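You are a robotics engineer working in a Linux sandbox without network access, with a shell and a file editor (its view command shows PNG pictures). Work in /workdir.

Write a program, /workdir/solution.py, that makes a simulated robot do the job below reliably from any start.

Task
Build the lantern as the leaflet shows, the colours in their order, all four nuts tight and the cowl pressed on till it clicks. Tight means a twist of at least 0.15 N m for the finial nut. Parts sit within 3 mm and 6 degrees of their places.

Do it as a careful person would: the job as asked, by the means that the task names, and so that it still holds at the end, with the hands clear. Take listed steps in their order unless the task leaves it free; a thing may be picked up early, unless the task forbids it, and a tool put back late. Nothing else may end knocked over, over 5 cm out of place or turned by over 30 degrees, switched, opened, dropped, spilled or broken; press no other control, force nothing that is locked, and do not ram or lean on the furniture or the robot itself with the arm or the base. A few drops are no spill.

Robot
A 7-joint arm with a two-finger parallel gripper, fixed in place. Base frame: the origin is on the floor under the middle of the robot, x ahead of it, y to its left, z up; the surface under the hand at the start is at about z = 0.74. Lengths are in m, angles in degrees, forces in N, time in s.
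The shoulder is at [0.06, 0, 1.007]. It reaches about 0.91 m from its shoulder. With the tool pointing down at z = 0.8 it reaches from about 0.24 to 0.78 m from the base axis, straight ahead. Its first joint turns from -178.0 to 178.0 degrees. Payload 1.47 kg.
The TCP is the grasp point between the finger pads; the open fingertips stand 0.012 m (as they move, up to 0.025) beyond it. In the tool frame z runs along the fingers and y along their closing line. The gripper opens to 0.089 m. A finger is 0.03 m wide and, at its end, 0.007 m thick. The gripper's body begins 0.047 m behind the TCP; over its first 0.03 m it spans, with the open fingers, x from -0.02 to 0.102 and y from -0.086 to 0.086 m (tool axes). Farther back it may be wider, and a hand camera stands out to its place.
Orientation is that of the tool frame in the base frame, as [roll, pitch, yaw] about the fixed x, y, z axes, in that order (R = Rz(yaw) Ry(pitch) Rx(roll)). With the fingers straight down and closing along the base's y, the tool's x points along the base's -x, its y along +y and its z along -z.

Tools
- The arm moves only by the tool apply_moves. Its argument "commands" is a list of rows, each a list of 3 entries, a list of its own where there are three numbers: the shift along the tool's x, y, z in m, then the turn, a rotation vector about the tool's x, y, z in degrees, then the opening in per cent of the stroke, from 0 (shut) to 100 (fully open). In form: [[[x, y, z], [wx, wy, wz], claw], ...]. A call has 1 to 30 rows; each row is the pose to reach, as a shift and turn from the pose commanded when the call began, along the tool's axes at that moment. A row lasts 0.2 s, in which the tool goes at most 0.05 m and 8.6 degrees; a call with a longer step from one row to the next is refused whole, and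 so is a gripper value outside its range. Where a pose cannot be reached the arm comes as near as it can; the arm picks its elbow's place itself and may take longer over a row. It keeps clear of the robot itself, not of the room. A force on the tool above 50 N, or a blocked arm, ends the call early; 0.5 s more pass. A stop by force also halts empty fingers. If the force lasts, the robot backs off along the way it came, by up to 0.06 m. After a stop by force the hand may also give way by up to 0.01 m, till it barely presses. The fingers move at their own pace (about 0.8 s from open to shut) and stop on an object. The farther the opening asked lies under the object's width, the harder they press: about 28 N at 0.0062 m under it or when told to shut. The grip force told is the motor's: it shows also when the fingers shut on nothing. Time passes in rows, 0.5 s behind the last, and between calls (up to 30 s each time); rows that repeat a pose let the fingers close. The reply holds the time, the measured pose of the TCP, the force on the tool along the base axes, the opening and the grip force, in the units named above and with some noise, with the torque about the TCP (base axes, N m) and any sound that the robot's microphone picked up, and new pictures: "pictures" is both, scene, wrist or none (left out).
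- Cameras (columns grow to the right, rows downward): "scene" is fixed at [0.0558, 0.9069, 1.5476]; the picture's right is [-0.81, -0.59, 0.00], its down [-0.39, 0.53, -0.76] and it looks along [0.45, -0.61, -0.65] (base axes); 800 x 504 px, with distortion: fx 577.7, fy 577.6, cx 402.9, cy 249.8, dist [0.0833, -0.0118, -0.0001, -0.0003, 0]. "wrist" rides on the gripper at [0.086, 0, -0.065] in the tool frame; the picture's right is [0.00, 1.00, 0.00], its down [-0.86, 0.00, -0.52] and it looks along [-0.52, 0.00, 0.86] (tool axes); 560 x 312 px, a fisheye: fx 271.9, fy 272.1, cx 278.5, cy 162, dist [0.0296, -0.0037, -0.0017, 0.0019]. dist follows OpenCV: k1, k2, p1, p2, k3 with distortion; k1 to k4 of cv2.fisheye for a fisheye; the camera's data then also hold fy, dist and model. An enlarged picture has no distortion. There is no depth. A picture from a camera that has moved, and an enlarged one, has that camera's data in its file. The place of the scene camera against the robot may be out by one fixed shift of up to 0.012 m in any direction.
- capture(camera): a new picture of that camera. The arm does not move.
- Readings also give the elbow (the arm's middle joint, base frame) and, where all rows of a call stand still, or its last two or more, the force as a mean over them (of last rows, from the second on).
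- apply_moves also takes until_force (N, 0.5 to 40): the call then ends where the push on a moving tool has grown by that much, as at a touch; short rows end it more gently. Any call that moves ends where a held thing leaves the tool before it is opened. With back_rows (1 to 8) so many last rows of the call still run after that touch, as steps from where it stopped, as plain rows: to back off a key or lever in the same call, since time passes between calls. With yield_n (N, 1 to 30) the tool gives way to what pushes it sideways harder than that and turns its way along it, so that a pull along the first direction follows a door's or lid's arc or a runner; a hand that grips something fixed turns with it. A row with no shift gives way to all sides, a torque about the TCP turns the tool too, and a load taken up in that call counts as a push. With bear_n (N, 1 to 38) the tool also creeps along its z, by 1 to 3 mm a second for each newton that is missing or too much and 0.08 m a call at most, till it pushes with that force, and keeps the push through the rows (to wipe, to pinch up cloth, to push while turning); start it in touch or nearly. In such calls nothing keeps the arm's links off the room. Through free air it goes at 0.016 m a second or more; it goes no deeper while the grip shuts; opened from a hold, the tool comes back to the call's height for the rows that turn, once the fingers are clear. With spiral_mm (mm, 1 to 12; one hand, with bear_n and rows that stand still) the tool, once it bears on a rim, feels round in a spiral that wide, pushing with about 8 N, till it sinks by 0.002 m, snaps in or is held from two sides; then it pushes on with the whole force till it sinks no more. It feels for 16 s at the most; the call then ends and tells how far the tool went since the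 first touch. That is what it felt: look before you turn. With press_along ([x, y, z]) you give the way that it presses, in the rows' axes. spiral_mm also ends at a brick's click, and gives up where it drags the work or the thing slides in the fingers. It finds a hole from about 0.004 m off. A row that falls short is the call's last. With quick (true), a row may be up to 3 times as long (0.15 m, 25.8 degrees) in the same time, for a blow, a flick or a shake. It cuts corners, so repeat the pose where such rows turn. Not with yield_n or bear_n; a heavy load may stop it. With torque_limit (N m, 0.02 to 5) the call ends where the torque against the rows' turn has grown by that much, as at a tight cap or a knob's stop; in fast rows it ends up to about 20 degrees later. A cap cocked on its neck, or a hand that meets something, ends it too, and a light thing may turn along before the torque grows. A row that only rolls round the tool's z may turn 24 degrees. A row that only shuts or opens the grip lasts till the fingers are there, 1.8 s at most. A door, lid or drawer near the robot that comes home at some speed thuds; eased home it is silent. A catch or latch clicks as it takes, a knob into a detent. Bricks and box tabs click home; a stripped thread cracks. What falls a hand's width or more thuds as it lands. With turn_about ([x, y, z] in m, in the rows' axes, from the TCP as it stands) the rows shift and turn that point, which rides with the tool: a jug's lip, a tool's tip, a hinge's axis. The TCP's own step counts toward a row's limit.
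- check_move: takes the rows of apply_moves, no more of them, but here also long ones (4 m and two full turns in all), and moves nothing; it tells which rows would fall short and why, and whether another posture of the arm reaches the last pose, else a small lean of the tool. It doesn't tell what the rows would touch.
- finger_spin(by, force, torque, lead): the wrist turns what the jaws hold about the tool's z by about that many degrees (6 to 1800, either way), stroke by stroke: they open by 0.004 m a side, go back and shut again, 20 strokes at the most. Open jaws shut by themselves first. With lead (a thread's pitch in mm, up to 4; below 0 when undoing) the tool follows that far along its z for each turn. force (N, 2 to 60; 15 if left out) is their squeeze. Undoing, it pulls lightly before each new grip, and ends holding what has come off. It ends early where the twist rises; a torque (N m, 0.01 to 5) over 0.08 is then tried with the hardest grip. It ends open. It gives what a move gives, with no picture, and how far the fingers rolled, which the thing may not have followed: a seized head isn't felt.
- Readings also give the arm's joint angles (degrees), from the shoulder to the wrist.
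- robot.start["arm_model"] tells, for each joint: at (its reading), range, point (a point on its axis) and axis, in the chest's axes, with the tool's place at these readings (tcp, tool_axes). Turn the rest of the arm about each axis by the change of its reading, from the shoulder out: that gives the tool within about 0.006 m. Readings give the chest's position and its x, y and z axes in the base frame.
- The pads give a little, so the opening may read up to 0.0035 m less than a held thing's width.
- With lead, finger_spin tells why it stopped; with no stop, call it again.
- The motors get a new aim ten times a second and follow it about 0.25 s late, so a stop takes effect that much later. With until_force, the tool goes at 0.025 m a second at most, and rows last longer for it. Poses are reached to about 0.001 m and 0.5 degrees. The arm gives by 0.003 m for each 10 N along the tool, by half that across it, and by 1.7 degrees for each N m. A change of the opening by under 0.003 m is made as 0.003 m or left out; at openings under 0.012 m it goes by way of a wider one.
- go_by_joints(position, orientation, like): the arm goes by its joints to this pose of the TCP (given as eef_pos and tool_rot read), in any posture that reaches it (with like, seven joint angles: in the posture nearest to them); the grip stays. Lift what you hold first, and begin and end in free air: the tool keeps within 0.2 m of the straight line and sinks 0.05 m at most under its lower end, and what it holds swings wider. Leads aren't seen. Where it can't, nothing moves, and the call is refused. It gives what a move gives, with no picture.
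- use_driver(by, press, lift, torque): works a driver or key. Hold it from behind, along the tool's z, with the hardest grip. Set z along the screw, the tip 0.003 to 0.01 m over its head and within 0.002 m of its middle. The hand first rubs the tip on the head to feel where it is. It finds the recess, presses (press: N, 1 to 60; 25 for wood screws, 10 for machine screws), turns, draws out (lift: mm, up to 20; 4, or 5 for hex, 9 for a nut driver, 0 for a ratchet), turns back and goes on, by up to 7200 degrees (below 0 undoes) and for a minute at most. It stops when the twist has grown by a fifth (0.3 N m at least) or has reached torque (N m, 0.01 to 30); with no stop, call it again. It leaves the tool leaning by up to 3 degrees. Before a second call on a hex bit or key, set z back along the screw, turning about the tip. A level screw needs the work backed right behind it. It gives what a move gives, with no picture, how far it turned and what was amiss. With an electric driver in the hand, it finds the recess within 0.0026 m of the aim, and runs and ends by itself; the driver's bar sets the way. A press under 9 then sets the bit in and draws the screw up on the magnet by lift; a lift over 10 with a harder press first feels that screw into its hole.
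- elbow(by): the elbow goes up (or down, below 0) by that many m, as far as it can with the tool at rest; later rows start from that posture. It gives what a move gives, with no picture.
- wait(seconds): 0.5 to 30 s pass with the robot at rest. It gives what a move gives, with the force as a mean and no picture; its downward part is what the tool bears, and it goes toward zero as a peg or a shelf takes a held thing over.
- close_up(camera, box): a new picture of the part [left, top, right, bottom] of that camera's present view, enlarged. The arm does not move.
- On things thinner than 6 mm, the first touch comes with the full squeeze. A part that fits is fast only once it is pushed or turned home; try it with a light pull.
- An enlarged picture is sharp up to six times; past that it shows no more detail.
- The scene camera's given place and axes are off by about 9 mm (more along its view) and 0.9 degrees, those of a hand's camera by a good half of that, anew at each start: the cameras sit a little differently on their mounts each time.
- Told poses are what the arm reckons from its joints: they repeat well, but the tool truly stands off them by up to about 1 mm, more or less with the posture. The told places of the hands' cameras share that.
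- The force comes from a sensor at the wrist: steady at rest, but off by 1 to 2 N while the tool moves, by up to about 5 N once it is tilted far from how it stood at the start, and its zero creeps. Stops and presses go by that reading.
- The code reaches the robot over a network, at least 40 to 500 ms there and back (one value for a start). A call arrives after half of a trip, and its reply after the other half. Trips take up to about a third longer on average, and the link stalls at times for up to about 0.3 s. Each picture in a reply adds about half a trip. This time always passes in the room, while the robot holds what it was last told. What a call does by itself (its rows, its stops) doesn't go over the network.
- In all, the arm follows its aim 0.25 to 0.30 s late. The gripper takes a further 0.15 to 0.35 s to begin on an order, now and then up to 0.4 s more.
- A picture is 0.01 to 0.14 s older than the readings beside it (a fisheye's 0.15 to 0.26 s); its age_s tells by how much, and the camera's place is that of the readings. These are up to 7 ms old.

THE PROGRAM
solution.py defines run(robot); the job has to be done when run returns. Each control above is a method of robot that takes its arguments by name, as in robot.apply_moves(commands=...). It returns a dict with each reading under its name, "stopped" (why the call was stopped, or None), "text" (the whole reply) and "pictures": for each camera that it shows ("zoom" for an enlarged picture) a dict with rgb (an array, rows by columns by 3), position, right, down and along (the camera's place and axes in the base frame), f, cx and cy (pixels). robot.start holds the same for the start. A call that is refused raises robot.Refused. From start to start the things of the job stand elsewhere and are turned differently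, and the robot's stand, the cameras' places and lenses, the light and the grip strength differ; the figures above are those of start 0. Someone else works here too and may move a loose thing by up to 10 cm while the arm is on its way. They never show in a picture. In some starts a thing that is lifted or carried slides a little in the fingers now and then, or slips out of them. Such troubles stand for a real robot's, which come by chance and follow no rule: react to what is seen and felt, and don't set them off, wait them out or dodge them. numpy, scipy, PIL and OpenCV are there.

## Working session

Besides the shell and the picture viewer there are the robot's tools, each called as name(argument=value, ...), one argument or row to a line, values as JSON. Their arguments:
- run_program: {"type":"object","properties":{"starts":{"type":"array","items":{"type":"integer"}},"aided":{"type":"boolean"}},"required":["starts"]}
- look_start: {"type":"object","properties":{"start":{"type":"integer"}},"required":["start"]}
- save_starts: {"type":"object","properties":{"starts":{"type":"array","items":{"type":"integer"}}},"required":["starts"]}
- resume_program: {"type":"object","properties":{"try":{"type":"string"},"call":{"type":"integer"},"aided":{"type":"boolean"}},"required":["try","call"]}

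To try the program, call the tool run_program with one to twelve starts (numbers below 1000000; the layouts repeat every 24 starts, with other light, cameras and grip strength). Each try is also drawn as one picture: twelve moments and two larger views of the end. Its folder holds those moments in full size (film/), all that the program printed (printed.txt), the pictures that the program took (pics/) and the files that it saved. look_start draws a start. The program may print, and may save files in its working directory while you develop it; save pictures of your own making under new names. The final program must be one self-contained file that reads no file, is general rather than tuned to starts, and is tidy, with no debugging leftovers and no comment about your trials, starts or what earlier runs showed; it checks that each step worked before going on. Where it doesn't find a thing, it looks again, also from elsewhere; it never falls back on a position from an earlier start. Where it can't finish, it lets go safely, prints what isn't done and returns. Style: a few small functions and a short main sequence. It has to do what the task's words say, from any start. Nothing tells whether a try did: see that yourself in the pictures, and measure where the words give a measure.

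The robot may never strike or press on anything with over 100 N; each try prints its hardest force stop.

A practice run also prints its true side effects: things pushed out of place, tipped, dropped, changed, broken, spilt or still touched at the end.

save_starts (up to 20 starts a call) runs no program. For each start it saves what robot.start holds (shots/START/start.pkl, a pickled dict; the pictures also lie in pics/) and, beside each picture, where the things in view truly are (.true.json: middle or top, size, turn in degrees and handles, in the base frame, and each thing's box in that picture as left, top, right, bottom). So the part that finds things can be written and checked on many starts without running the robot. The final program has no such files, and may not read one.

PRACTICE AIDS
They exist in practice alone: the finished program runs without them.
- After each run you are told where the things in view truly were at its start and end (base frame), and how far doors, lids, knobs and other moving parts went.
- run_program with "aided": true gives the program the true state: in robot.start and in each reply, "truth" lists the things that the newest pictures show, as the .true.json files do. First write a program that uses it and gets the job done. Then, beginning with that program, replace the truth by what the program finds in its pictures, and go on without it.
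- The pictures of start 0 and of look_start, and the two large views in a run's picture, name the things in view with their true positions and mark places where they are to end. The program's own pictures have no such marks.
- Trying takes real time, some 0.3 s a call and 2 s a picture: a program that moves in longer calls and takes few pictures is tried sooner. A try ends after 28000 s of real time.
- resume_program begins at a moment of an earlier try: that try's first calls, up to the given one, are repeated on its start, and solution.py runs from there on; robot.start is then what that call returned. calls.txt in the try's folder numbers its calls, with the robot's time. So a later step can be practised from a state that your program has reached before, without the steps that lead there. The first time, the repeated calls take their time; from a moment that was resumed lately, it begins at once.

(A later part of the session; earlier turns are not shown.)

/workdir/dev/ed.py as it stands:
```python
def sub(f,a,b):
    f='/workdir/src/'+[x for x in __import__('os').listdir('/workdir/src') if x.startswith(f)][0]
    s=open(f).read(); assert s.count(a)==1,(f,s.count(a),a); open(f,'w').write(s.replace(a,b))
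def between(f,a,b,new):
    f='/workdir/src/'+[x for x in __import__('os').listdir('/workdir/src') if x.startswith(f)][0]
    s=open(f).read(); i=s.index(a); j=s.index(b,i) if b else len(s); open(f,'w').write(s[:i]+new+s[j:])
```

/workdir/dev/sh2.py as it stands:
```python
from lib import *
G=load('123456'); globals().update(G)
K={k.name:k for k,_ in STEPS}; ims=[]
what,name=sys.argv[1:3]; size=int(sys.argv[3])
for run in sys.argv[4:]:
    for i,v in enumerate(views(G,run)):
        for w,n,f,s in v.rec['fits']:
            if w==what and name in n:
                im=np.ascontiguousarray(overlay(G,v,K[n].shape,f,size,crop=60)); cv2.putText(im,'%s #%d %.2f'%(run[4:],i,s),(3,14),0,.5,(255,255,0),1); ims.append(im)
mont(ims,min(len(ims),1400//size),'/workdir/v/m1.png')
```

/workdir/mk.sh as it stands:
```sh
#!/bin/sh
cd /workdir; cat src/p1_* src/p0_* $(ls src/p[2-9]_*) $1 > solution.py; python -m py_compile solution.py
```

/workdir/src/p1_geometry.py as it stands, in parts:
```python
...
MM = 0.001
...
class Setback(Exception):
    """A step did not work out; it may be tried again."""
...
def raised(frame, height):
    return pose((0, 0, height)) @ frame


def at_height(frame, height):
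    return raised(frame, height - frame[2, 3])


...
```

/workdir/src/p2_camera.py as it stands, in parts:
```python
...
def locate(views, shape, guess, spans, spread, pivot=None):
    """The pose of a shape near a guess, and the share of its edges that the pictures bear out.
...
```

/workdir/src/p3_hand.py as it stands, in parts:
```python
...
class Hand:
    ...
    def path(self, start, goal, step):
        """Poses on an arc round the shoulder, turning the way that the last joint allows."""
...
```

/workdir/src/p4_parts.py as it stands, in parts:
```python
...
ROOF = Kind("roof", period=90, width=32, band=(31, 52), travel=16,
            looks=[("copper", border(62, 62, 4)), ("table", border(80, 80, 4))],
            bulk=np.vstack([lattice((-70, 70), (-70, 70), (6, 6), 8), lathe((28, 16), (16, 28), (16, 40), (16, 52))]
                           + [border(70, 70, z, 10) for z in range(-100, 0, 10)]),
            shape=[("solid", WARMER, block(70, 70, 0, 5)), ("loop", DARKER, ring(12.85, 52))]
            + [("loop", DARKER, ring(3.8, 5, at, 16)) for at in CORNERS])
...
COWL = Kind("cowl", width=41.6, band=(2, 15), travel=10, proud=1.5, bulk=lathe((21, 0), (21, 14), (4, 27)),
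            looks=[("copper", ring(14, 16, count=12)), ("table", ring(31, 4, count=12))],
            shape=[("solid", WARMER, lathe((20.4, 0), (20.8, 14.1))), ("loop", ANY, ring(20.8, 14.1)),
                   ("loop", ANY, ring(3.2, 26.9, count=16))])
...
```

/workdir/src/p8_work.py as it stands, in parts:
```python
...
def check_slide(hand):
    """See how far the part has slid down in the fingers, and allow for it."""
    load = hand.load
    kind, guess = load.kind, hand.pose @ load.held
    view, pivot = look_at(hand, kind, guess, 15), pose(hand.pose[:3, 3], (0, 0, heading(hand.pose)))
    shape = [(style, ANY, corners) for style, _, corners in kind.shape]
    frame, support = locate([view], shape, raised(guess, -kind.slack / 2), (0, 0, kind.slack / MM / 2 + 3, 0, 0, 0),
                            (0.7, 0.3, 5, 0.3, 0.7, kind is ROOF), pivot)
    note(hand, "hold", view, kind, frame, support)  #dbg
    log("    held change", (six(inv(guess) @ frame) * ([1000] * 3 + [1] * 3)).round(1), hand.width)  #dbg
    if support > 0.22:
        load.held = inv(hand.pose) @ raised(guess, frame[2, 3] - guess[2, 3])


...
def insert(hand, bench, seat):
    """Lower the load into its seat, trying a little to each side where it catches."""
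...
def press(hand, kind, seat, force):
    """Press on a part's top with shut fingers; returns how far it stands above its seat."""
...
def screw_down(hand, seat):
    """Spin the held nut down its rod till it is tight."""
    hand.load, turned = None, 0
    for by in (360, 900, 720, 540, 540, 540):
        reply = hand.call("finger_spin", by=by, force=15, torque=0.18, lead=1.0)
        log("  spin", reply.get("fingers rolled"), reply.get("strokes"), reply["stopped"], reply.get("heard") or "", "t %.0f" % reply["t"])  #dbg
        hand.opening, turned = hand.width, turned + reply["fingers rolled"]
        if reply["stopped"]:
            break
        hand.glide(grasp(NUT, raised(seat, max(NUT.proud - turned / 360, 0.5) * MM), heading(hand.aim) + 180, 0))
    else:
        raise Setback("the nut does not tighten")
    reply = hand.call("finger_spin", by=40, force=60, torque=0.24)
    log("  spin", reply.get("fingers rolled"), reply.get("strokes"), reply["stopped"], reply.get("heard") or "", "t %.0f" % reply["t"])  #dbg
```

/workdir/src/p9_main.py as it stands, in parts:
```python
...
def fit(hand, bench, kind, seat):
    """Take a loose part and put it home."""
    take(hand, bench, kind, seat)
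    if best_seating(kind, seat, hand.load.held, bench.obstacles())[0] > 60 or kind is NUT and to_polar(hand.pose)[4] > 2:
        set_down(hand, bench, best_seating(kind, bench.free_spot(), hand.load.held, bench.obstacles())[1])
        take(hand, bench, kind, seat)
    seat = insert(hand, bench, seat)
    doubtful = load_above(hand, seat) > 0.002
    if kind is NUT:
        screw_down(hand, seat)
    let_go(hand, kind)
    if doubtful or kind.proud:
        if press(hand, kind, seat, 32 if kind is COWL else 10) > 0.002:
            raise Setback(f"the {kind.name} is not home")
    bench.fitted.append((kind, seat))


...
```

run_program(
  starts=[5,33,7,8,10,11,12,14],
  aided=true,
)

```text
start 5: the program ran to its end; ended at 1483 s after 308 calls; force stops 0; side effects: none; picture: runs/026_start5/film.png
truly, at the start (base frame, m): candle socket middle [0.445, 0.18, 0.75], turned 28.0 degrees; votive candle middle [0.685, -0.123, 0.767], turned -3.0 degrees; corner post middle [0.648, 0.135, 0.818], turned -83.0 degrees; blue pane middle [0.553, 0.474, 0.802], turned -80.0 degrees; corner post middle [0.655, 0.075, 0.818], turned -83.0 degrees; yellow pane middle [0.455, 0.456, 0.802], turned -80.0 degrees; corner post middle [0.662, 0.016, 0.818], turned -83.0 degrees; red pane middle [0.603, 0.482, 0.802], turned -80.0 degrees; corner post middle [0.669, -0.044, 0.818], turned -83.0 degrees; green pane middle [0.504, 0.465, 0.802], turned -80.0 degrees; lantern roof middle [0.47, 0.695, 0.766], turned 136.0 degrees; finial nut middle [0.368, 0.293, 0.749], turned 112.0 degrees; finial nut middle [0.369, -0.15, 0.749], turned 53.0 degrees; finial nut middle [0.569, 0.136, 0.749], turned -132.0 degrees; finial nut middle [0.432, 0.266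, 0.749], turned -135.0 degrees; chimney cowl middle [0.558, 0.043, 0.753], turned -145.0 degrees
truly, at the end (base frame, m): blue pane middle [0.503, 0.3, 0.809], turned -90.0 degrees; corner post middle [0.598, 0.348, 0.807], turned -180.0 degrees; corner post middle [0.502, 0.348, 0.807], turned 1.0 degrees; corner post middle [0.502, 0.252, 0.807], turned -91.0 degrees; green pane middle [0.551, 0.348, 0.809], turned 180.0 degrees; lantern roof middle [0.551, 0.3, 0.885], turned 90.0 degrees; finial nut middle [0.598, 0.252, 0.875], turned 62.0 degrees; finial nut middle [0.598, 0.348, 0.875], turned 92.0 degrees; finial nut middle [0.502, 0.252, 0.875], turned -138.0 degrees; finial nut middle [0.502, 0.348, 0.875], turned -155.0 degrees; chimney cowl middle [0.551, 0.3, 0.915], turned -114.0 degrees; lantern base middle [0.55, 0.3, 0.807], turned -90.0 degrees; slotted block middle [0.529, 0.469, 0.756], turned -80.0 degrees; leaflet middle [0.838, 0.474, 0.873], turned -109.0 degrees; post block middle [0.658, 0.045, 0.77], turned -84.0 degrees

start 33: the program ran to its end; ended at 1503 s after 421 calls; force stops 0; side effects: none; picture: runs/026_start33/film.png
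truly, at the start (base frame, m): candle socket middle [0.36, 0.168, 0.75], turned -149.0 degrees; votive candle middle [0.73, -0.071, 0.767], turned -78.0 degrees; corner post middle [0.614, 0.001, 0.818], turned -91.0 degrees; blue pane middle [0.568, 0.3, 0.802], turned -91.0 degrees; corner post middle [0.613, -0.059, 0.818], turned -91.0 degrees; yellow pane middle [0.468, 0.302, 0.802], turned -91.0 degrees; corner post middle [0.612, -0.119, 0.818], turned -91.0 degrees; red pane middle [0.618, 0.299, 0.802], turned -91.0 degrees; corner post middle [0.611, -0.179, 0.818], turned -91.0 degrees; green pane middle [0.518, 0.301, 0.802], turned -91.0 degrees; lantern roof middle [0.625, 0.466, 0.766], turned -96.0 degrees; finial nut middle [0.453, -0.186, 0.749], turned -47.0 degrees; finial nut middle [0.427, 0.101, 0.749], turned 104.0 degrees; finial nut middle [0.731, -0.143, 0.749], turned 62.0 degrees; finial nut middle [0.683, 0.12, 0.749], turned -171.0 degrees; chimney cowl middle [0.424, -0.033, 0.753], turned -27.0 degrees
truly, at the end (base frame, m): corner post middle [0.598, 0.198, 0.807], turned 180.0 degrees; blue pane middle [0.502, 0.151, 0.809], turned -90.0 degrees; corner post middle [0.502, 0.198, 0.807], turned 0.0 degrees; corner post middle [0.502, 0.102, 0.807], turned -91.0 degrees; green pane middle [0.55, 0.198, 0.809], turned -180.0 degrees; lantern roof middle [0.55, 0.15, 0.885], turned -90.0 degrees; finial nut middle [0.598, 0.198, 0.875], turned -21.0 degrees; finial nut middle [0.557, 0.094, 0.878], turned -90.0 degrees; finial nut middle [0.502, 0.102, 0.875], turned 72.0 degrees; finial nut middle [0.502, 0.198, 0.875], turned 123.0 degrees; chimney cowl middle [0.55, 0.15, 0.915], turned -12.0 degrees; lantern base middle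 [0.55, 0.15, 0.807], turned -90.0 degrees; slotted block middle [0.542, 0.3, 0.756], turned -91.0 degrees; post block middle [0.612, -0.089, 0.77], turned -91.0 degrees; leaflet middle [0.849, 0.345, 0.873], turned -80.0 degrees

start 7: the program ran to its end; ended at 1459 s after 328 calls; force stops 0; side effects: none; picture: runs/026_start7/film.png
truly, at the start (base frame, m): candle socket middle [0.492, 0.025, 0.75], turned 103.0 degrees; votive candle middle [0.784, 0.022, 0.767], turned 93.0 degrees; corner post middle [0.63, 0.016, 0.818], turned -89.0 degrees; blue pane middle [0.504, 0.375, 0.802], turned -103.0 degrees; corner post middle [0.631, -0.044, 0.818], turned -89.0 degrees; yellow pane middle [0.407, 0.398, 0.802], turned -103.0 degrees; corner post middle [0.632, -0.104, 0.818], turned -89.0 degrees; red pane middle [0.553, 0.364, 0.802], turned -103.0 degrees; corner post middle [0.634, -0.164, 0.818], turned -89.0 degrees; green pane middle [0.456, 0.386, 0.802], turned -103.0 degrees; lantern roof middle [0.539, 0.614, 0.766], turned -40.0 degrees; finial nut middle [0.707, 0.206, 0.749], turned 31.0 degrees; finial nut middle [0.419, -0.1, 0.749], turned -31.0 degrees; finial nut middle [0.777, -0.12, 0.749], turned 137.0 degrees; finial nut middle [0.693, 0.096, 0.749], turned 68.0 degrees; chimney cowl middle [0.405, 0.248, 0.753], turned 152.0 degrees
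truly, at the end (base frame, m): corner post middle [0.598, 0.248, 0.807], turned -180.0 degrees; blue pane middle [0.503, 0.2, 0.809], turned -90.0 degrees; corner post middle [0.502, 0.248, 0.807], turned 0.0 degrees; corner post middle [0.502, 0.152, 0.807], turned -90.0 degrees; green pane middle [0.55, 0.248, 0.809], turned 180.0 degrees; lantern roof middle [0.551, 0.2, 0.885], turned -90.0 degrees; finial nut middle [0.502, 0.248, 0.875], turned 10.0 degrees; finial nut middle [0.598, 0.248, 0.875], turned -6.0 degrees; finial nut middle [0.502, 0.152, 0.875], turned 145.0 degrees; finial nut middle [0.598, 0.152, 0.875], turned 32.0 degrees; chimney cowl middle [0.551, 0.2, 0.915], turned 31.0 degrees; lantern base middle [0.55, 0.2, 0.807], turned -90.0 degrees; slotted block middle [0.48, 0.381, 0.756], turned -103.0 degrees; post block middle [0.632, -0.074, 0.77], turned -89.0 degrees

start 8: the program ran to its end; ended at 1497 s after 322 calls; force stops 0; side effects: none; picture: runs/026_start8/film.png
truly, at the start (base frame, m): candle socket middle [0.419, -0.136, 0.75], turned 59.0 degrees; votive candle middle [0.468, 0.099, 0.767], turned 13.0 degrees; corner post middle [0.662, 0.075, 0.818], turned -102.0 degrees; blue pane middle [0.502, 0.468, 0.802], turned -67.0 degrees; corner post middle [0.649, 0.016, 0.818], turned -102.0 degrees; yellow pane middle [0.41, 0.429, 0.802], turned -67.0 degrees; corner post middle [0.636, -0.042, 0.818], turned -102.0 degrees; red pane middle [0.548, 0.488, 0.802], turned -67.0 degrees; corner post middle [0.623, -0.101, 0.818], turned -102.0 degrees; green pane middle [0.456, 0.449, 0.802], turned -67.0 degrees; lantern roof middle [0.493, 0.643, 0.766], turned -1.0 degrees; finial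 nut middle [0.434, 0.167, 0.749], turned 101.0 degrees; finial nut middle [0.447, -0.06, 0.749], turned 67.0 degrees; finial nut middle [0.748, 0.203, 0.749], turned 94.0 degrees; finial nut middle [0.525, -0.079, 0.749], turned -25.0 degrees; chimney cowl middle [0.423, 0.281, 0.753], turned 114.0 degrees
truly, at the end (base frame, m): corner post middle [0.502, 0.202, 0.807], turned -91.0 degrees; blue pane middle [0.503, 0.25, 0.809], turned -90.0 degrees; corner post middle [0.502, 0.298, 0.807], turned -179.0 degrees; corner post middle [0.598, 0.298, 0.807], turned -178.0 degrees; green pane middle [0.55, 0.298, 0.809], turned 180.0 degrees; lantern roof middle [0.551, 0.25, 0.885], turned 0.0 degrees; finial nut middle [0.598, 0.202, 0.875], turned 108.0 degrees; finial nut middle [0.598, 0.298, 0.875], turned 91.0 degrees; finial nut middle [0.502, 0.202, 0.875], turned 70.0 degrees; finial nut middle [0.502, 0.298, 0.875], turned -15.0 degrees; chimney cowl middle [0.551, 0.25, 0.915], turned 114.0 degrees; lantern base middle [0.55, 0.25, 0.807], turned -90.0 degrees; slotted block middle [0.479, 0.458, 0.756], turned -67.0 degrees; post block middle [0.642, -0.013, 0.77], turned -102.0 degrees

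start 10: the program ran to its end; ended at 1642 s after 437 calls; force stops 0; side effects: none; picture: runs/026_start10/film.png
truly, at the start (base frame, m): candle socket middle [0.424, 0.09, 0.75], turned 139.0 degrees; votive candle middle [0.549, -0.142, 0.767], turned -44.0 degrees; corner post middle [0.648, 0.031, 0.818], turned -89.0 degrees; blue pane middle [0.554, 0.435, 0.802], turned -82.0 degrees; corner post middle [0.648, -0.029, 0.818], turned -89.0 degrees; yellow pane middle [0.454, 0.421, 0.802], turned -82.0 degrees; corner post middle [0.649, -0.089, 0.818], turned -89.0 degrees; red pane middle [0.603, 0.441, 0.802], turned -82.0 degrees; corner post middle [0.65, -0.149, 0.818], turned -89.0 degrees; green pane middle [0.504, 0.428, 0.802], turned -82.0 degrees; lantern roof middle [0.467, 0.645, 0.766], turned -32.0 degrees; finial nut middle [0.571, 0.141, 0.749], turned -108.0 degrees; finial nut middle [0.756, 0.011, 0.749], turned 127.0 degrees; finial nut middle [0.403, 0.219, 0.749], turned -80.0 degrees; finial nut middle [0.769, 0.229, 0.749], turned -37.0 degrees; chimney cowl middle [0.501, -0.068, 0.753], turned -106.0 degrees
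truly, at the end (base frame, m): blue pane middle [0.502, 0.25, 0.809], turned -90.0 degrees; corner post middle [0.598, 0.298, 0.807], turned 0.0 degrees; corner post middle [0.502, 0.298, 0.807], turned 0.0 degrees; corner post middle [0.502, 0.203, 0.807], turned -90.0 degrees; green pane middle [0.55, 0.298, 0.809], turned 180.0 degrees; lantern roof middle [0.551, 0.251, 0.885], turned -90.0 degrees; finial nut middle [0.598, 0.202, 0.875], turned 158.0 degrees; finial nut middle [0.502, 0.298, 0.875], turned 108.0 degrees; finial nut middle [0.598, 0.298, 0.875], turned 155.0 degrees; finial nut middle [0.502, 0.202, 0.875], turned 166.0 degrees; chimney cowl middle [0.551, 0.251, 0.915], turned -70.0 degrees; lantern base middle [0.55, 0.25, 0.807], turned -90.0 degrees; slotted block middle [0.529, 0.431, 0.756], turned -82.0 degrees

start 11: the program ran to its end; ended at 1397 s after 306 calls; force stops 0; side effects: none; picture: runs/026_start11/film.png
truly, at the start (base frame, m): candle socket middle [0.447, 0.051, 0.75], turned 7.0 degrees; votive candle middle [0.44, 0.113, 0.767], turned 11.0 degrees; corner post middle [0.701, 0.067, 0.818], turned -102.0 degrees; blue pane middle [0.578, 0.401, 0.802], turned -88.0 degrees; corner post middle [0.688, 0.008, 0.818], turned -102.0 degrees; yellow pane middle [0.478, 0.398, 0.802], turned -88.0 degrees; corner post middle [0.676, -0.051, 0.818], turned -102.0 degrees; red pane middle [0.628, 0.403, 0.802], turned -88.0 degrees; corner post middle [0.664, -0.11, 0.818], turned -102.0 degrees; green pane middle [0.528, 0.4, 0.802], turned -88.0 degrees; lantern roof middle [0.583, 0.588, 0.766], turned 52.0 degrees; finial nut middle [0.403, -0.023, 0.749], turned -101.0 degrees; finial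 nut middle [0.419, -0.192, 0.749], turned -124.0 degrees; finial nut middle [0.57, 0.092, 0.749], turned -67.0 degrees; finial nut middle [0.661, 0.175, 0.749], turned -134.0 degrees; chimney cowl middle [0.637, -0.209, 0.753], turned -13.0 degrees
truly, at the end (base frame, m): corner post middle [0.502, 0.202, 0.807], turned -89.0 degrees; blue pane middle [0.502, 0.251, 0.809], turned -90.0 degrees; corner post middle [0.502, 0.298, 0.807], turned 180.0 degrees; yellow pane middle [0.55, 0.202, 0.809], turned -180.0 degrees; corner post middle [0.598, 0.202, 0.807], turned 178.0 degrees; lantern roof middle [0.55, 0.251, 0.885], turned 0.0 degrees; finial nut middle [0.598, 0.298, 0.875], turned -92.0 degrees; finial nut middle [0.598, 0.202, 0.875], turned -116.0 degrees; finial nut middle [0.502, 0.298, 0.875], turned -88.0 degrees; finial nut middle [0.502, 0.202, 0.875], turned 114.0 degrees; chimney cowl middle [0.55, 0.251, 0.915], turned 32.0 degrees; lantern base middle [0.55, 0.25, 0.807], turned -90.0 degrees; slotted block middle [0.553, 0.401, 0.756], turned -88.0 degrees; leaflet middle [0.838, 0.42, 0.873], turned -83.0 degrees; post block middle [0.682, -0.021, 0.77], turned -102.0 degrees

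start 12: the program ran to its end; ended at 1440 s after 338 calls; force stops 0; side effects: none; picture: runs/026_start12/film.png
truly, at the start (base frame, m): candle socket middle [0.535, 0.037, 0.75], turned 12.0 degrees; votive candle middle [0.62, 0.024, 0.767], turned 68.0 degrees; corner post middle [0.734, 0.027, 0.818], turned -78.0 degrees; blue pane middle [0.645, 0.395, 0.802], turned -90.0 degrees; corner post middle [0.747, -0.032, 0.818], turned -78.0 degrees; yellow pane middle [0.545, 0.395, 0.802], turned -90.0 degrees; corner post middle [0.76, -0.09, 0.818], turned -78.0 degrees; red pane middle [0.695, 0.395, 0.802], turned -90.0 degrees; corner post middle [0.773, -0.149, 0.818], turned -78.0 degrees; green pane middle [0.595, 0.395, 0.802], turned -90.0 degrees; lantern roof middle [0.61, 0.599, 0.766], turned -142.0 degrees; finial nut middle [0.49, 0.266, 0.749], turned 131.0 degrees; finial nut middle [0.537, 0.29, 0.749], turned -92.0 degrees; finial nut middle [0.613, -0.092, 0.749], turned 79.0 degrees; finial nut middle [0.714, -0.241, 0.749], turned 162.0 degrees; chimney cowl middle [0.588, -0.222, 0.753], turned 146.0 degrees
truly, at the end (base frame, m): corner post middle [0.698, 0.248, 0.807], turned 1.0 degrees; blue pane middle [0.601, 0.201, 0.809], turned -90.0 degrees; corner post middle [0.601, 0.248, 0.807], turned -90.0 degrees; corner post middle [0.601, 0.152, 0.807], turned -90.0 degrees; green pane middle [0.65, 0.249, 0.809], turned 180.0 degrees; lantern roof middle [0.649, 0.2, 0.885], turned 179.0 degrees; finial nut middle [0.698, 0.248, 0.875], turned 102.0 degrees; finial nut middle [0.698, 0.152, 0.875], turned -128.0 degrees; finial nut middle [0.602, 0.248, 0.875], turned 88.0 degrees; finial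 nut middle [0.602, 0.152, 0.875], turned 170.0 degrees; chimney cowl middle [0.649, 0.2, 0.915], turned -169.0 degrees; lantern base middle [0.65, 0.2, 0.807], turned -90.0 degrees; slotted block middle [0.62, 0.395, 0.756], turned -90.0 degrees; post block middle [0.753, -0.061, 0.77], turned -77.0 degrees

start 14: the program ran to its end; ended at 1504 s after 356 calls; force stops 0; side effects: none; picture: runs/026_start14/film.png
truly, at the start (base frame, m): candle socket middle [0.333, 0.311, 0.75], turned -143.0 degrees; votive candle middle [0.329, 0.224, 0.767], turned -116.0 degrees; corner post middle [0.691, 0.132, 0.818], turned -89.0 degrees; blue pane middle [0.482, 0.424, 0.802], turned -87.0 degrees; corner post middle [0.692, 0.072, 0.818], turned -89.0 degrees; yellow pane middle [0.382, 0.419, 0.802], turned -87.0 degrees; corner post middle [0.692, 0.012, 0.818], turned -89.0 degrees; red pane middle [0.532, 0.427, 0.802], turned -87.0 degrees; corner post middle [0.693, -0.048, 0.818], turned -89.0 degrees; green pane middle [0.432, 0.421, 0.802], turned -87.0 degrees; lantern roof middle [0.484, 0.658, 0.766], turned -84.0 degrees; finial nut middle [0.625, -0.093, 0.749], turned -17.0 degrees; finial nut middle [0.525, -0.147, 0.749], turned 31.0 degrees; finial nut middle [0.505, -0.062, 0.749], turned 96.0 degrees; finial nut middle [0.426, 0.046, 0.749], turned -179.0 degrees; chimney cowl middle [0.425, -0.086, 0.753], turned -172.0 degrees
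truly, at the end (base frame, m): corner post middle [0.452, 0.203, 0.807], turned -90.0 degrees; blue pane middle [0.452, 0.25, 0.809], turned -90.0 degrees; corner post middle [0.548, 0.298, 0.807], turned -180.0 degrees; corner post middle [0.452, 0.298, 0.807], turned -89.0 degrees; green pane middle [0.5, 0.299, 0.809], turned 180.0 degrees; lantern roof middle [0.5, 0.25, 0.885], turned -90.0 degrees; finial nut middle [0.452, 0.202, 0.875], turned -9.0 degrees; finial nut middle [0.452, 0.298, 0.875], turned 0.0 degrees; finial nut middle [0.548, 0.202, 0.875], turned 88.0 degrees; finial nut middle [0.548, 0.298, 0.875], turned -170.0 degrees; chimney cowl middle [0.5, 0.25, 0.915], turned -126.0 degrees; lantern base middle [0.5, 0.25, 0.807], turned -90.0 degrees; slotted block middle [0.457, 0.423, 0.756], turned -87.0 degrees; post block middle [0.692, 0.042, 0.77], turned -89.0 degrees
```

```bash
cd /workdir; python dev/sum.py 026
```

```text
===== 026_start5
nut: inspect #40 [203] [368.2 292.1 740. ] sup 0.38 t 721 err [ 0.2 -0.9 0.5] tilt 0
nut: down 4 [ 0.9 -0.2 0. 0.1 0. -0. 
spins 360 900 720 186! 1! 360 900 720 176! 1! 360 900 720 182! 1! 360 900 720 186! 1! | press n0.3 n0.1 n0.4 n0.4 c-0.1*
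===== 026_start7
socket: near #17 [39] [492.7 24.3 740.3] sup 0.00 t 66 err [-80.3 -47.7 0.3] tilt 0
socket: SETBACK the socket has been moved 0.0588 None t 66 [493. 25. 808.] None
socket:  TRUTH [('candle socket', [0.573, 0.072, 0.75], 0)]
nut: down 4 [-0.3 0.1 0.2 0.2 -0.1 0. 
spins 360 900 720 196! 1! 360 900 720 176! 1! 360 900 720 166! 1! 360 900 720 202! 1! | press n0.2 n0.2 n0.4 n0.6 c-0.3*
===== 026_start8
green pane: down 6 [ 1. -0.1 23.5 -0. -0.2 0.1
nut: inspect #40 [208] [431.2 166.4 740. ] sup 0.35 t 714 err [-2.8 -0.6 0.5] tilt 0
nut: down 4 [ 0.4 -0.3 -0.1 -0.1 -0.2 -0.2
nut: down 4 [ 0.5 0.7 -0.2 -0.1 -0. 0.4
spins 360 900 720 173! 1! 360 900 720 197! 1! 360 900 720 166! 1! 360 900 720 191! 1! | press g0.4 n-0.3 n-0.2 n-0.4 n-0.3 c-0.7*
===== 026_start10
green pane: near #29 [116] [504.3 429.4 751.8] sup 0.38 t 277 err [ 0.3 1.4 -0.2] tilt 0 dyaw -0.9
roof: down 6 [ 0.3 -0. 20.1 0.1 -0.2 -0.1
roof: down 12 [ 0.7 0.2 20.1 0.2 -0.4 -0.1
roof: held -4.3 (0.71)
roof: down 6 [-0.1 -0.1 15.8 -0. -0.1 -0. 
roof: down 12 [ 0.8 -0.2 15.8 0. -0.2 -0. 
roof: down 6 [ 1.3 -0.6 15.7 0. -0.2 -0. 
roof: down 12 [ 1.4 -0.6 15.6 0. -0.2 -0. 
roof: down 6 [ 0.6 0.7 15.8 0. -0.2 -0. 
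roof: down 12 [ 0.9 0.9 15.8 0. -0.2 -0. 
roof: down 6 [ 0.2 0.3 15.5 0. -0.2 -0. 
roof: down 12 [ 0.2 -0.2 15.4 -0. -0.1 -0. 
roof: down 6 [ 0.7 -0.8 15.6 -0. -0.1 -0. 
roof: down 12 [ 0.4 -1.3 15.5 -0. -0.1 -0. 
roof: down 6 [ 2.1 -0.8 15.8 -0. 0. -0. 
roof: down 12 [ 2.7 -0.4 15.6 0. -0.3 -0. 
roof: down 6 [ 1.6 1.7 15.7 -0. 0. 0.1
roof: down 12 [ 2. 1.6 15.6 -0. 0. -0. 
roof: down 6 [-0.3 1.4 16. -0. 0. 0.1
roof: down 12 [-0.3 1.2 15.9 -0. 0. 0.1
roof: down 6 [-1.5 0.3 15. 0. 0. 0. 
roof: down 12 [-1.5 -0. 14.9 0. -0.2 -0. 
roof: down 6 [-0.3 -1.3 15.7 -0. 0. -0. 
roof: down 12 [-0.2 -1.4 15.7 -0.1 -0. -0.1
roof: down 6 [ 1.7 -1.7 15.8 -0.1 -0. -0.1
roof: down 12 [ 1.1 -1.7 15.7 -0.1 -0. 0. 
roof: SETBACK the roof does not go into its seat 0.0312 None t 520 [552. 250. 958.] [ 85. -397. 155.]
roof: down 4 [-0.2 0.6 0.1 -0.1 -0.3 -0.1
roof:  TRUTH [('lantern roof', [0.466, 0.645, 0.766], 0)]
nut: down 4 [-0.2 1.6 1. 0.1 0.1 0.3
nut: down 6 [ 0.1 -0.1 7.7 -0. 0.1 0.3
nut: down 4 [ 0.5 1. 0.2 0. -0.1 0. 
cowl: SETBACK the arm was stopped: stopped in row 5: the held thing left the tool 0.0177 None t 1577 [502. -69. 875.] [ -0. -0. 109.]
cowl:  TRUTH [('chimney cowl', [0.495, -0.093, 0.753], 0)]
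spins 360 900 720 173! 1! 360 900 720 186! 1! 360 900 720 172! 1! 360 900 720 343! 1! | press n0.2 n0.2 n0.5 n0.6 c-0.2*
===== 026_start11
red pane: down 6 [ 0.6 -0. 94.8 0.1 0.2 -0. 
red pane: down 12 [ 0.8 -1.3 0.8 -0.1 0.1 0.1
nut: down 4 [ 0.3 1.5 0.3 0.4 -0.1 -0. 
spins 360 900 720 172! 1! 360 900 720 191! 21! 360 900 720 192! 40 360 900 720 192! 1! | press n0.8 n0.8 n0.6 n0.9 c0.1*
===== 026_start12
green pane: down 6 [-0.4 0.7 96.2 0. -0.1 0. 
green pane: down 12 [-0.2 0.8 96.2 0. -0.3 0.1
green pane: down 6 [ 0.1 0.6 95.9 0. -0.3 0.1
green pane: down 12 [ 0.2 -1.2 93.2 0. -0.2 0. 
red pane: down 6 [ -0.2 -0.8 128.3 -0.3 -0.1 -0.1
red pane: down 12 [ -0.9 -1.5 127.7 -0.2 -0.1 -0.
red pane: down 6 [ 2.9 0.4 122.2 -0.2 -0.5 -0.1
red pane: down 12 [ 3.1 -1.1 121.9 -0.5 -0.7 -0. 
red pane: down 6 [-2.1 -2. 28.3 -0.2 -0.2 -0.2
nut: down 4 [-0.1 -0. 0. 0. -0.1 0. 
nut: down 6 [ 0.9 -0.2 9.4 -0.2 -0. -0.1
nut: down 12 [ 0.7 -1.1 6.7 -0.1 -0.3 -0.2
nut: down 4 [ 0.4 0. -0.6 -0.1 -0. -0. 
spins 360 900 720 196! 1! 360 900 720 176! 1! 360 900 720 196! 1! 360 900 720 192! 1! | press r1.8 n0.9 n1.1 n0.8 n0.8 c0.5*
===== 026_start14
socket: near #17 [41] [334.5 310.3 740.5] sup 0.04 t 80 err [-27.5 48.3 0.5] tilt 0
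socket: SETBACK the socket has been moved 0.0588 None t 80 [334. 311. 809.] None
socket:  TRUTH [('candle socket', [0.362, 0.262, 0.75], 0)]
post: down 6 [ 0.5 0.3 2.9 0.1 -0. 0. 
post: down 12 [ 0.2 0.3 -0. 0.1 -0. 0. 
green pane: down 6 [ 0.1 0.1 19.7 0.1 -0. 0.1
nut: SETBACK the arm was stopped: stopped in row 12: the held thing left the tool 0.0 thud t 753 [535. 22. 956.] [ 31. 84. 190.]
nut:  TRUTH [('finial nut', [0.625, -0.093, 0.749], 0), ('finial nut', [0.525, -0.147, 0.749], 0), ('finial nut', [0.522, -0.024, 0.749], 0), ('finial nut', [0.548, 0.298, 0.875], 0)]
nut: down 6 [ 0.3 0.2 9. -0.1 0.1 -0.3
nut: down 12 [ 0.1 -0.2 6. -0.2 0.1 -0.3
cowl: down 6 [ 0.3 0. 7.4 -0.1 -0.3 0.2
cowl: down 12 [ 0.3 0.1 7.3 -0.1 -0.3 0.2
cowl: held -5.2 (0.67)
spins 360 900 720 187! 1! 360 900 720 177! 1! 360 900 720 199! 7! 360 900 720 177! 1! | press g0.2 n-0.4 n-0.3 n-0.2 n-0.2 c-0.7*
===== 026_start33
candle: down 6 [0.1 0.1 4.4 0.3 0.1 0.1
candle: down 12 [ 0.6 -0.3 4.4 0.3 0. 0.1
nut: SETBACK the arm was stopped: stopped in row 22: the held thing left the tool 0.0 thud t 509 [ 483. -284. 962.] [ 59. -386. 191.]
nut:  TRUTH [('finial nut', [0.453, -0.186, 0.749], 0), ('finial nut', [0.483, -0.239, 0.749], 180), ('finial nut', [0.731, -0.143, 0.749], 0), ('finial nut', [0.683, 0.12, 0.749], 0)]
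nut: down 6 [ 0.6 -0.3 8.7 -0.3 -0.1 0.1
nut: down 12 [ 0.1 -0.5 5.6 -0.3 -0.1 0.1
nut: near #52 [238] [ 481.2 -240.4 740.2] sup 0.05 t 779 err [-1.8 -1.4 -8.8] tilt 180
nut: SETBACK the nut has been moved 0.0388 None t 779 [ 482. -240. 801.] None
nut:  TRUTH [('finial nut', [0.598, 0.198, 0.875], 0), ('finial nut', [0.483, -0.239, 0.749], 180), ('finial nut', [0.731, -0.143, 0.749], 0), ('finial nut', [0.683, 0.12, 0.749], 0)]
nut: near #62 [260] [ 478.7 -238.5 740.5] sup 0.29 t 819 err [-4.3 0.5 -8.5] tilt 180
nut: down 6 [ 0.6 -0.4 9.7 0. -0.1 0.1
nut: down 12 [ 0.9 -0.5 9.4 0. -0.1 0.1
nut: held -2.3 (0.17)
nut: down 6 [ 0.8 -0.4 9.4 0.4 -0.4 0.1
nut: down 12 [ 0.5 -0.1 9.3 0.3 -0.5 -0. 
nut: held -2.4 (0.17)
nut: down 6 [ 1.6 -0.7 8.9 0.1 -0.3 0.1
nut: down 12 [ 1.7 -1.2 8.9 0. -0.7 0.1
nut: held -2.3 (0.19)
nut: down 6 [ 1.4 0.5 9. -0. -0.3 0.1
nut: down 12 [ 1.4 0.1 9. 0.3 -0.6 0.2
nut: held -2.1 (0.17)
nut: down 6 [-0.2 0.1 9.1 0.2 -0.1 0.1
nut: down 12 [ 0.1 -0.2 9. 0.2 -0.6 0.2
nut: held -2.0 (0.14)
nut: down 6 [ 0.1 -0.6 9.1 0.1 -0.3 -0.3
nut: down 12 [ 0.8 -1.2 9. 0. -0.3 -0.3
nut: held -2.0 (0.17)
nut: down 6 [ 2. -1. 8.9 -0. -0.2 0.2
nut: down 12 [ 1.6 -1.1 8.8 0. -0.3 0.2
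nut: held -2.4 (0.19)
nut: down 6 [ 2.6 0.6 8.8 -0.1 -0.4 0.2
nut: down 12 [ 2.8 0.8 8.7 0.2 -0.4 -0.3
nut: held -2.1 (0.14)
nut: down 6 [ 1.4 1.6 8.9 0.3 -0.3 -0.3
nut: down 12 [ 1.2 1.4 8.9 0.4 -0.3 -0.3
nut: held -2.0 (0.19)
nut: down 6 [-1.1 1.1 9.1 0.4 -0.3 0.2
nut: down 12 [-0.5 0.4 9.2 0.1 -0.4 0.2
nut: held -1.8 (0.26)
nut: SETBACK the arm was stopped: stopped in row 5: the held thing left the tool 0.0 None t 1200 [ 727. -144. 880.] [ -3. 0. 113.]
nut:  TRUTH [('finial nut', [0.598, 0.198, 0.875], 0), ('finial nut', [0.557, 0.094, 0.878], 90), ('finial nut', [0.721, -0.164, 0.749], 0), ('finial nut', [0.502, 0.198, 0.875], 0)]
spins 360 900 720 185! 1! 180? spin 180.0 2 the grip shut on nothing t 934 0? spin 0.0 0 the jaws are shut, and hold nothing t 937 360 900 720 181! 20! 360 900 720 176! 1! | press n0.0 n-9.1 n0.1 n0.2 c-0.5*
```

```bash
cd /workdir && grep -A8 "^ROOF" runs/026_start10/log1.txt | cut -c1-150; grep "held change" runs/026_start10/log1.txt | head -5;  grep "held change" runs/026_start14/log1.txt; for d in runs/024_* runs/026_*; do echo -n "$d: "; grep "closed" $d/log2.txt | awk '{s+=$3} END {printf "%.1f\n", s/NR}'; done | tr '\n' ' '; cd dev; python sh2.py hold roof 460 026_start10 >/dev/null; python - <<'E'
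import cv2
im=cv2.imread('/workdir/v/m1.png'); cv2.imwrite('/workdir/v/m1.png',im[:im.shape[0]//4])
E
```

```text
ROOF
  inspect #36 [166] [467.1 646.3 740.4] sup 0.79 t 419 err [0.1 1.3 0.4] tilt 0 dyaw -0.1
  grasp price 4.1 roll 15 tilt 20
  near #37 [168] [466.9 646.1 740.3] sup 0.70 t 424 err [-0.1  1.1  0.3] tilt 0 dyaw -0.1
  seat price 2.0 [ 27.04   0.55   0.92 -12.08  20.03]
  down 6 [ 0.3 -0.  20.1  0.1 -0.2 -0.1] [0.0, 0.1, -1.9] [-0.01, 0.0, 0.0] 
  down 12 [ 0.7  0.2 20.1  0.2 -0.4 -0.1] [-0.1, -0.1, -2.9] [0.03, -0.07, -0.01] 
  hold #38 [177] [549.1 251.  895.5] sup 0.71 t 444 err [0.2 1.  0.5] tilt 0 dyaw -0.2
    held change [-1.3  0.2 -4.3  0.1  0.5  2.9] 0.0312
    held change [-1.3  0.2 -4.3  0.1  0.5  2.9] 0.0312
    held change [-1.4  0.3 -0.1  0.2  0.4  2.9] 0.0312
    held change [-1.3  0.4  0.1  0.2  0.4  3.1] 0.0312
    held change [-1.2  0.5 -0.2  0.3  0.5  3. ] 0.0312
    held change [-1.4  0.4  0.1  0.3  0.3  3.2] 0.0312
    held change [ 0.5  0.2 -5.2  0.4  1.  -0. ] 0.0415
runs/024_start2: 27.4 runs/024_start4: 27.3 runs/024_start5: 27.0 runs/024_start9: 26.3 runs/026_start10: 26.5 runs/026_start11: 25.4 runs/026_start12: 27.3 runs/026_start14: 27.4 runs/026_start33: 26.5 runs/026_start5: 27.5 runs/026_start7: 27.4 runs/026_start8: 27.5 
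```

```bash
cd /workdir && python - <<'E'
import sys; sys.path.insert(0,'dev')
from ed import *
sub('p8','''    frame, support = locate([view], shape, raised(guess, -kind.slack / 2), (0, 0, kind.slack / MM / 2 + 3, 0, 0, 0),
                            (0.7, 0.3, 5, 0.3, 0.7, kind is ROOF), pivot)''','''    turn = 8 * (kind is ROOF)
    frame, support = locate([view], shape, raised(guess, -kind.slack / 2), (0, 0, kind.slack / MM / 2 + 3, 0, 0, turn),
                            (0.7, 0.3, 5, 0.3, 0.7, turn), pivot)''')
sub('p8','''inv(hand.pose) @ raised(guess, frame[2, 3] - guess[2, 3])''','''inv(hand.pose) @ (frame if kind is ROOF else at_height(guess, frame[2, 3]))''')
sub('p8','''        if reply["stopped"]:
            break
''','''        if "twist" in (reply["stopped"] or ""):
            break
        if reply["stopped"]:
            raise Setback("the nut could not be turned: " + reply["stopped"])
''')
sub('p9','''if press(hand, kind, seat, 32 if kind is COWL else 10) > 0.002:''','''if abs(press(hand, kind, seat, 32 if kind is COWL else 10)) > 0.0025:''')
E
./mk.sh
```

```text
(no output)
```

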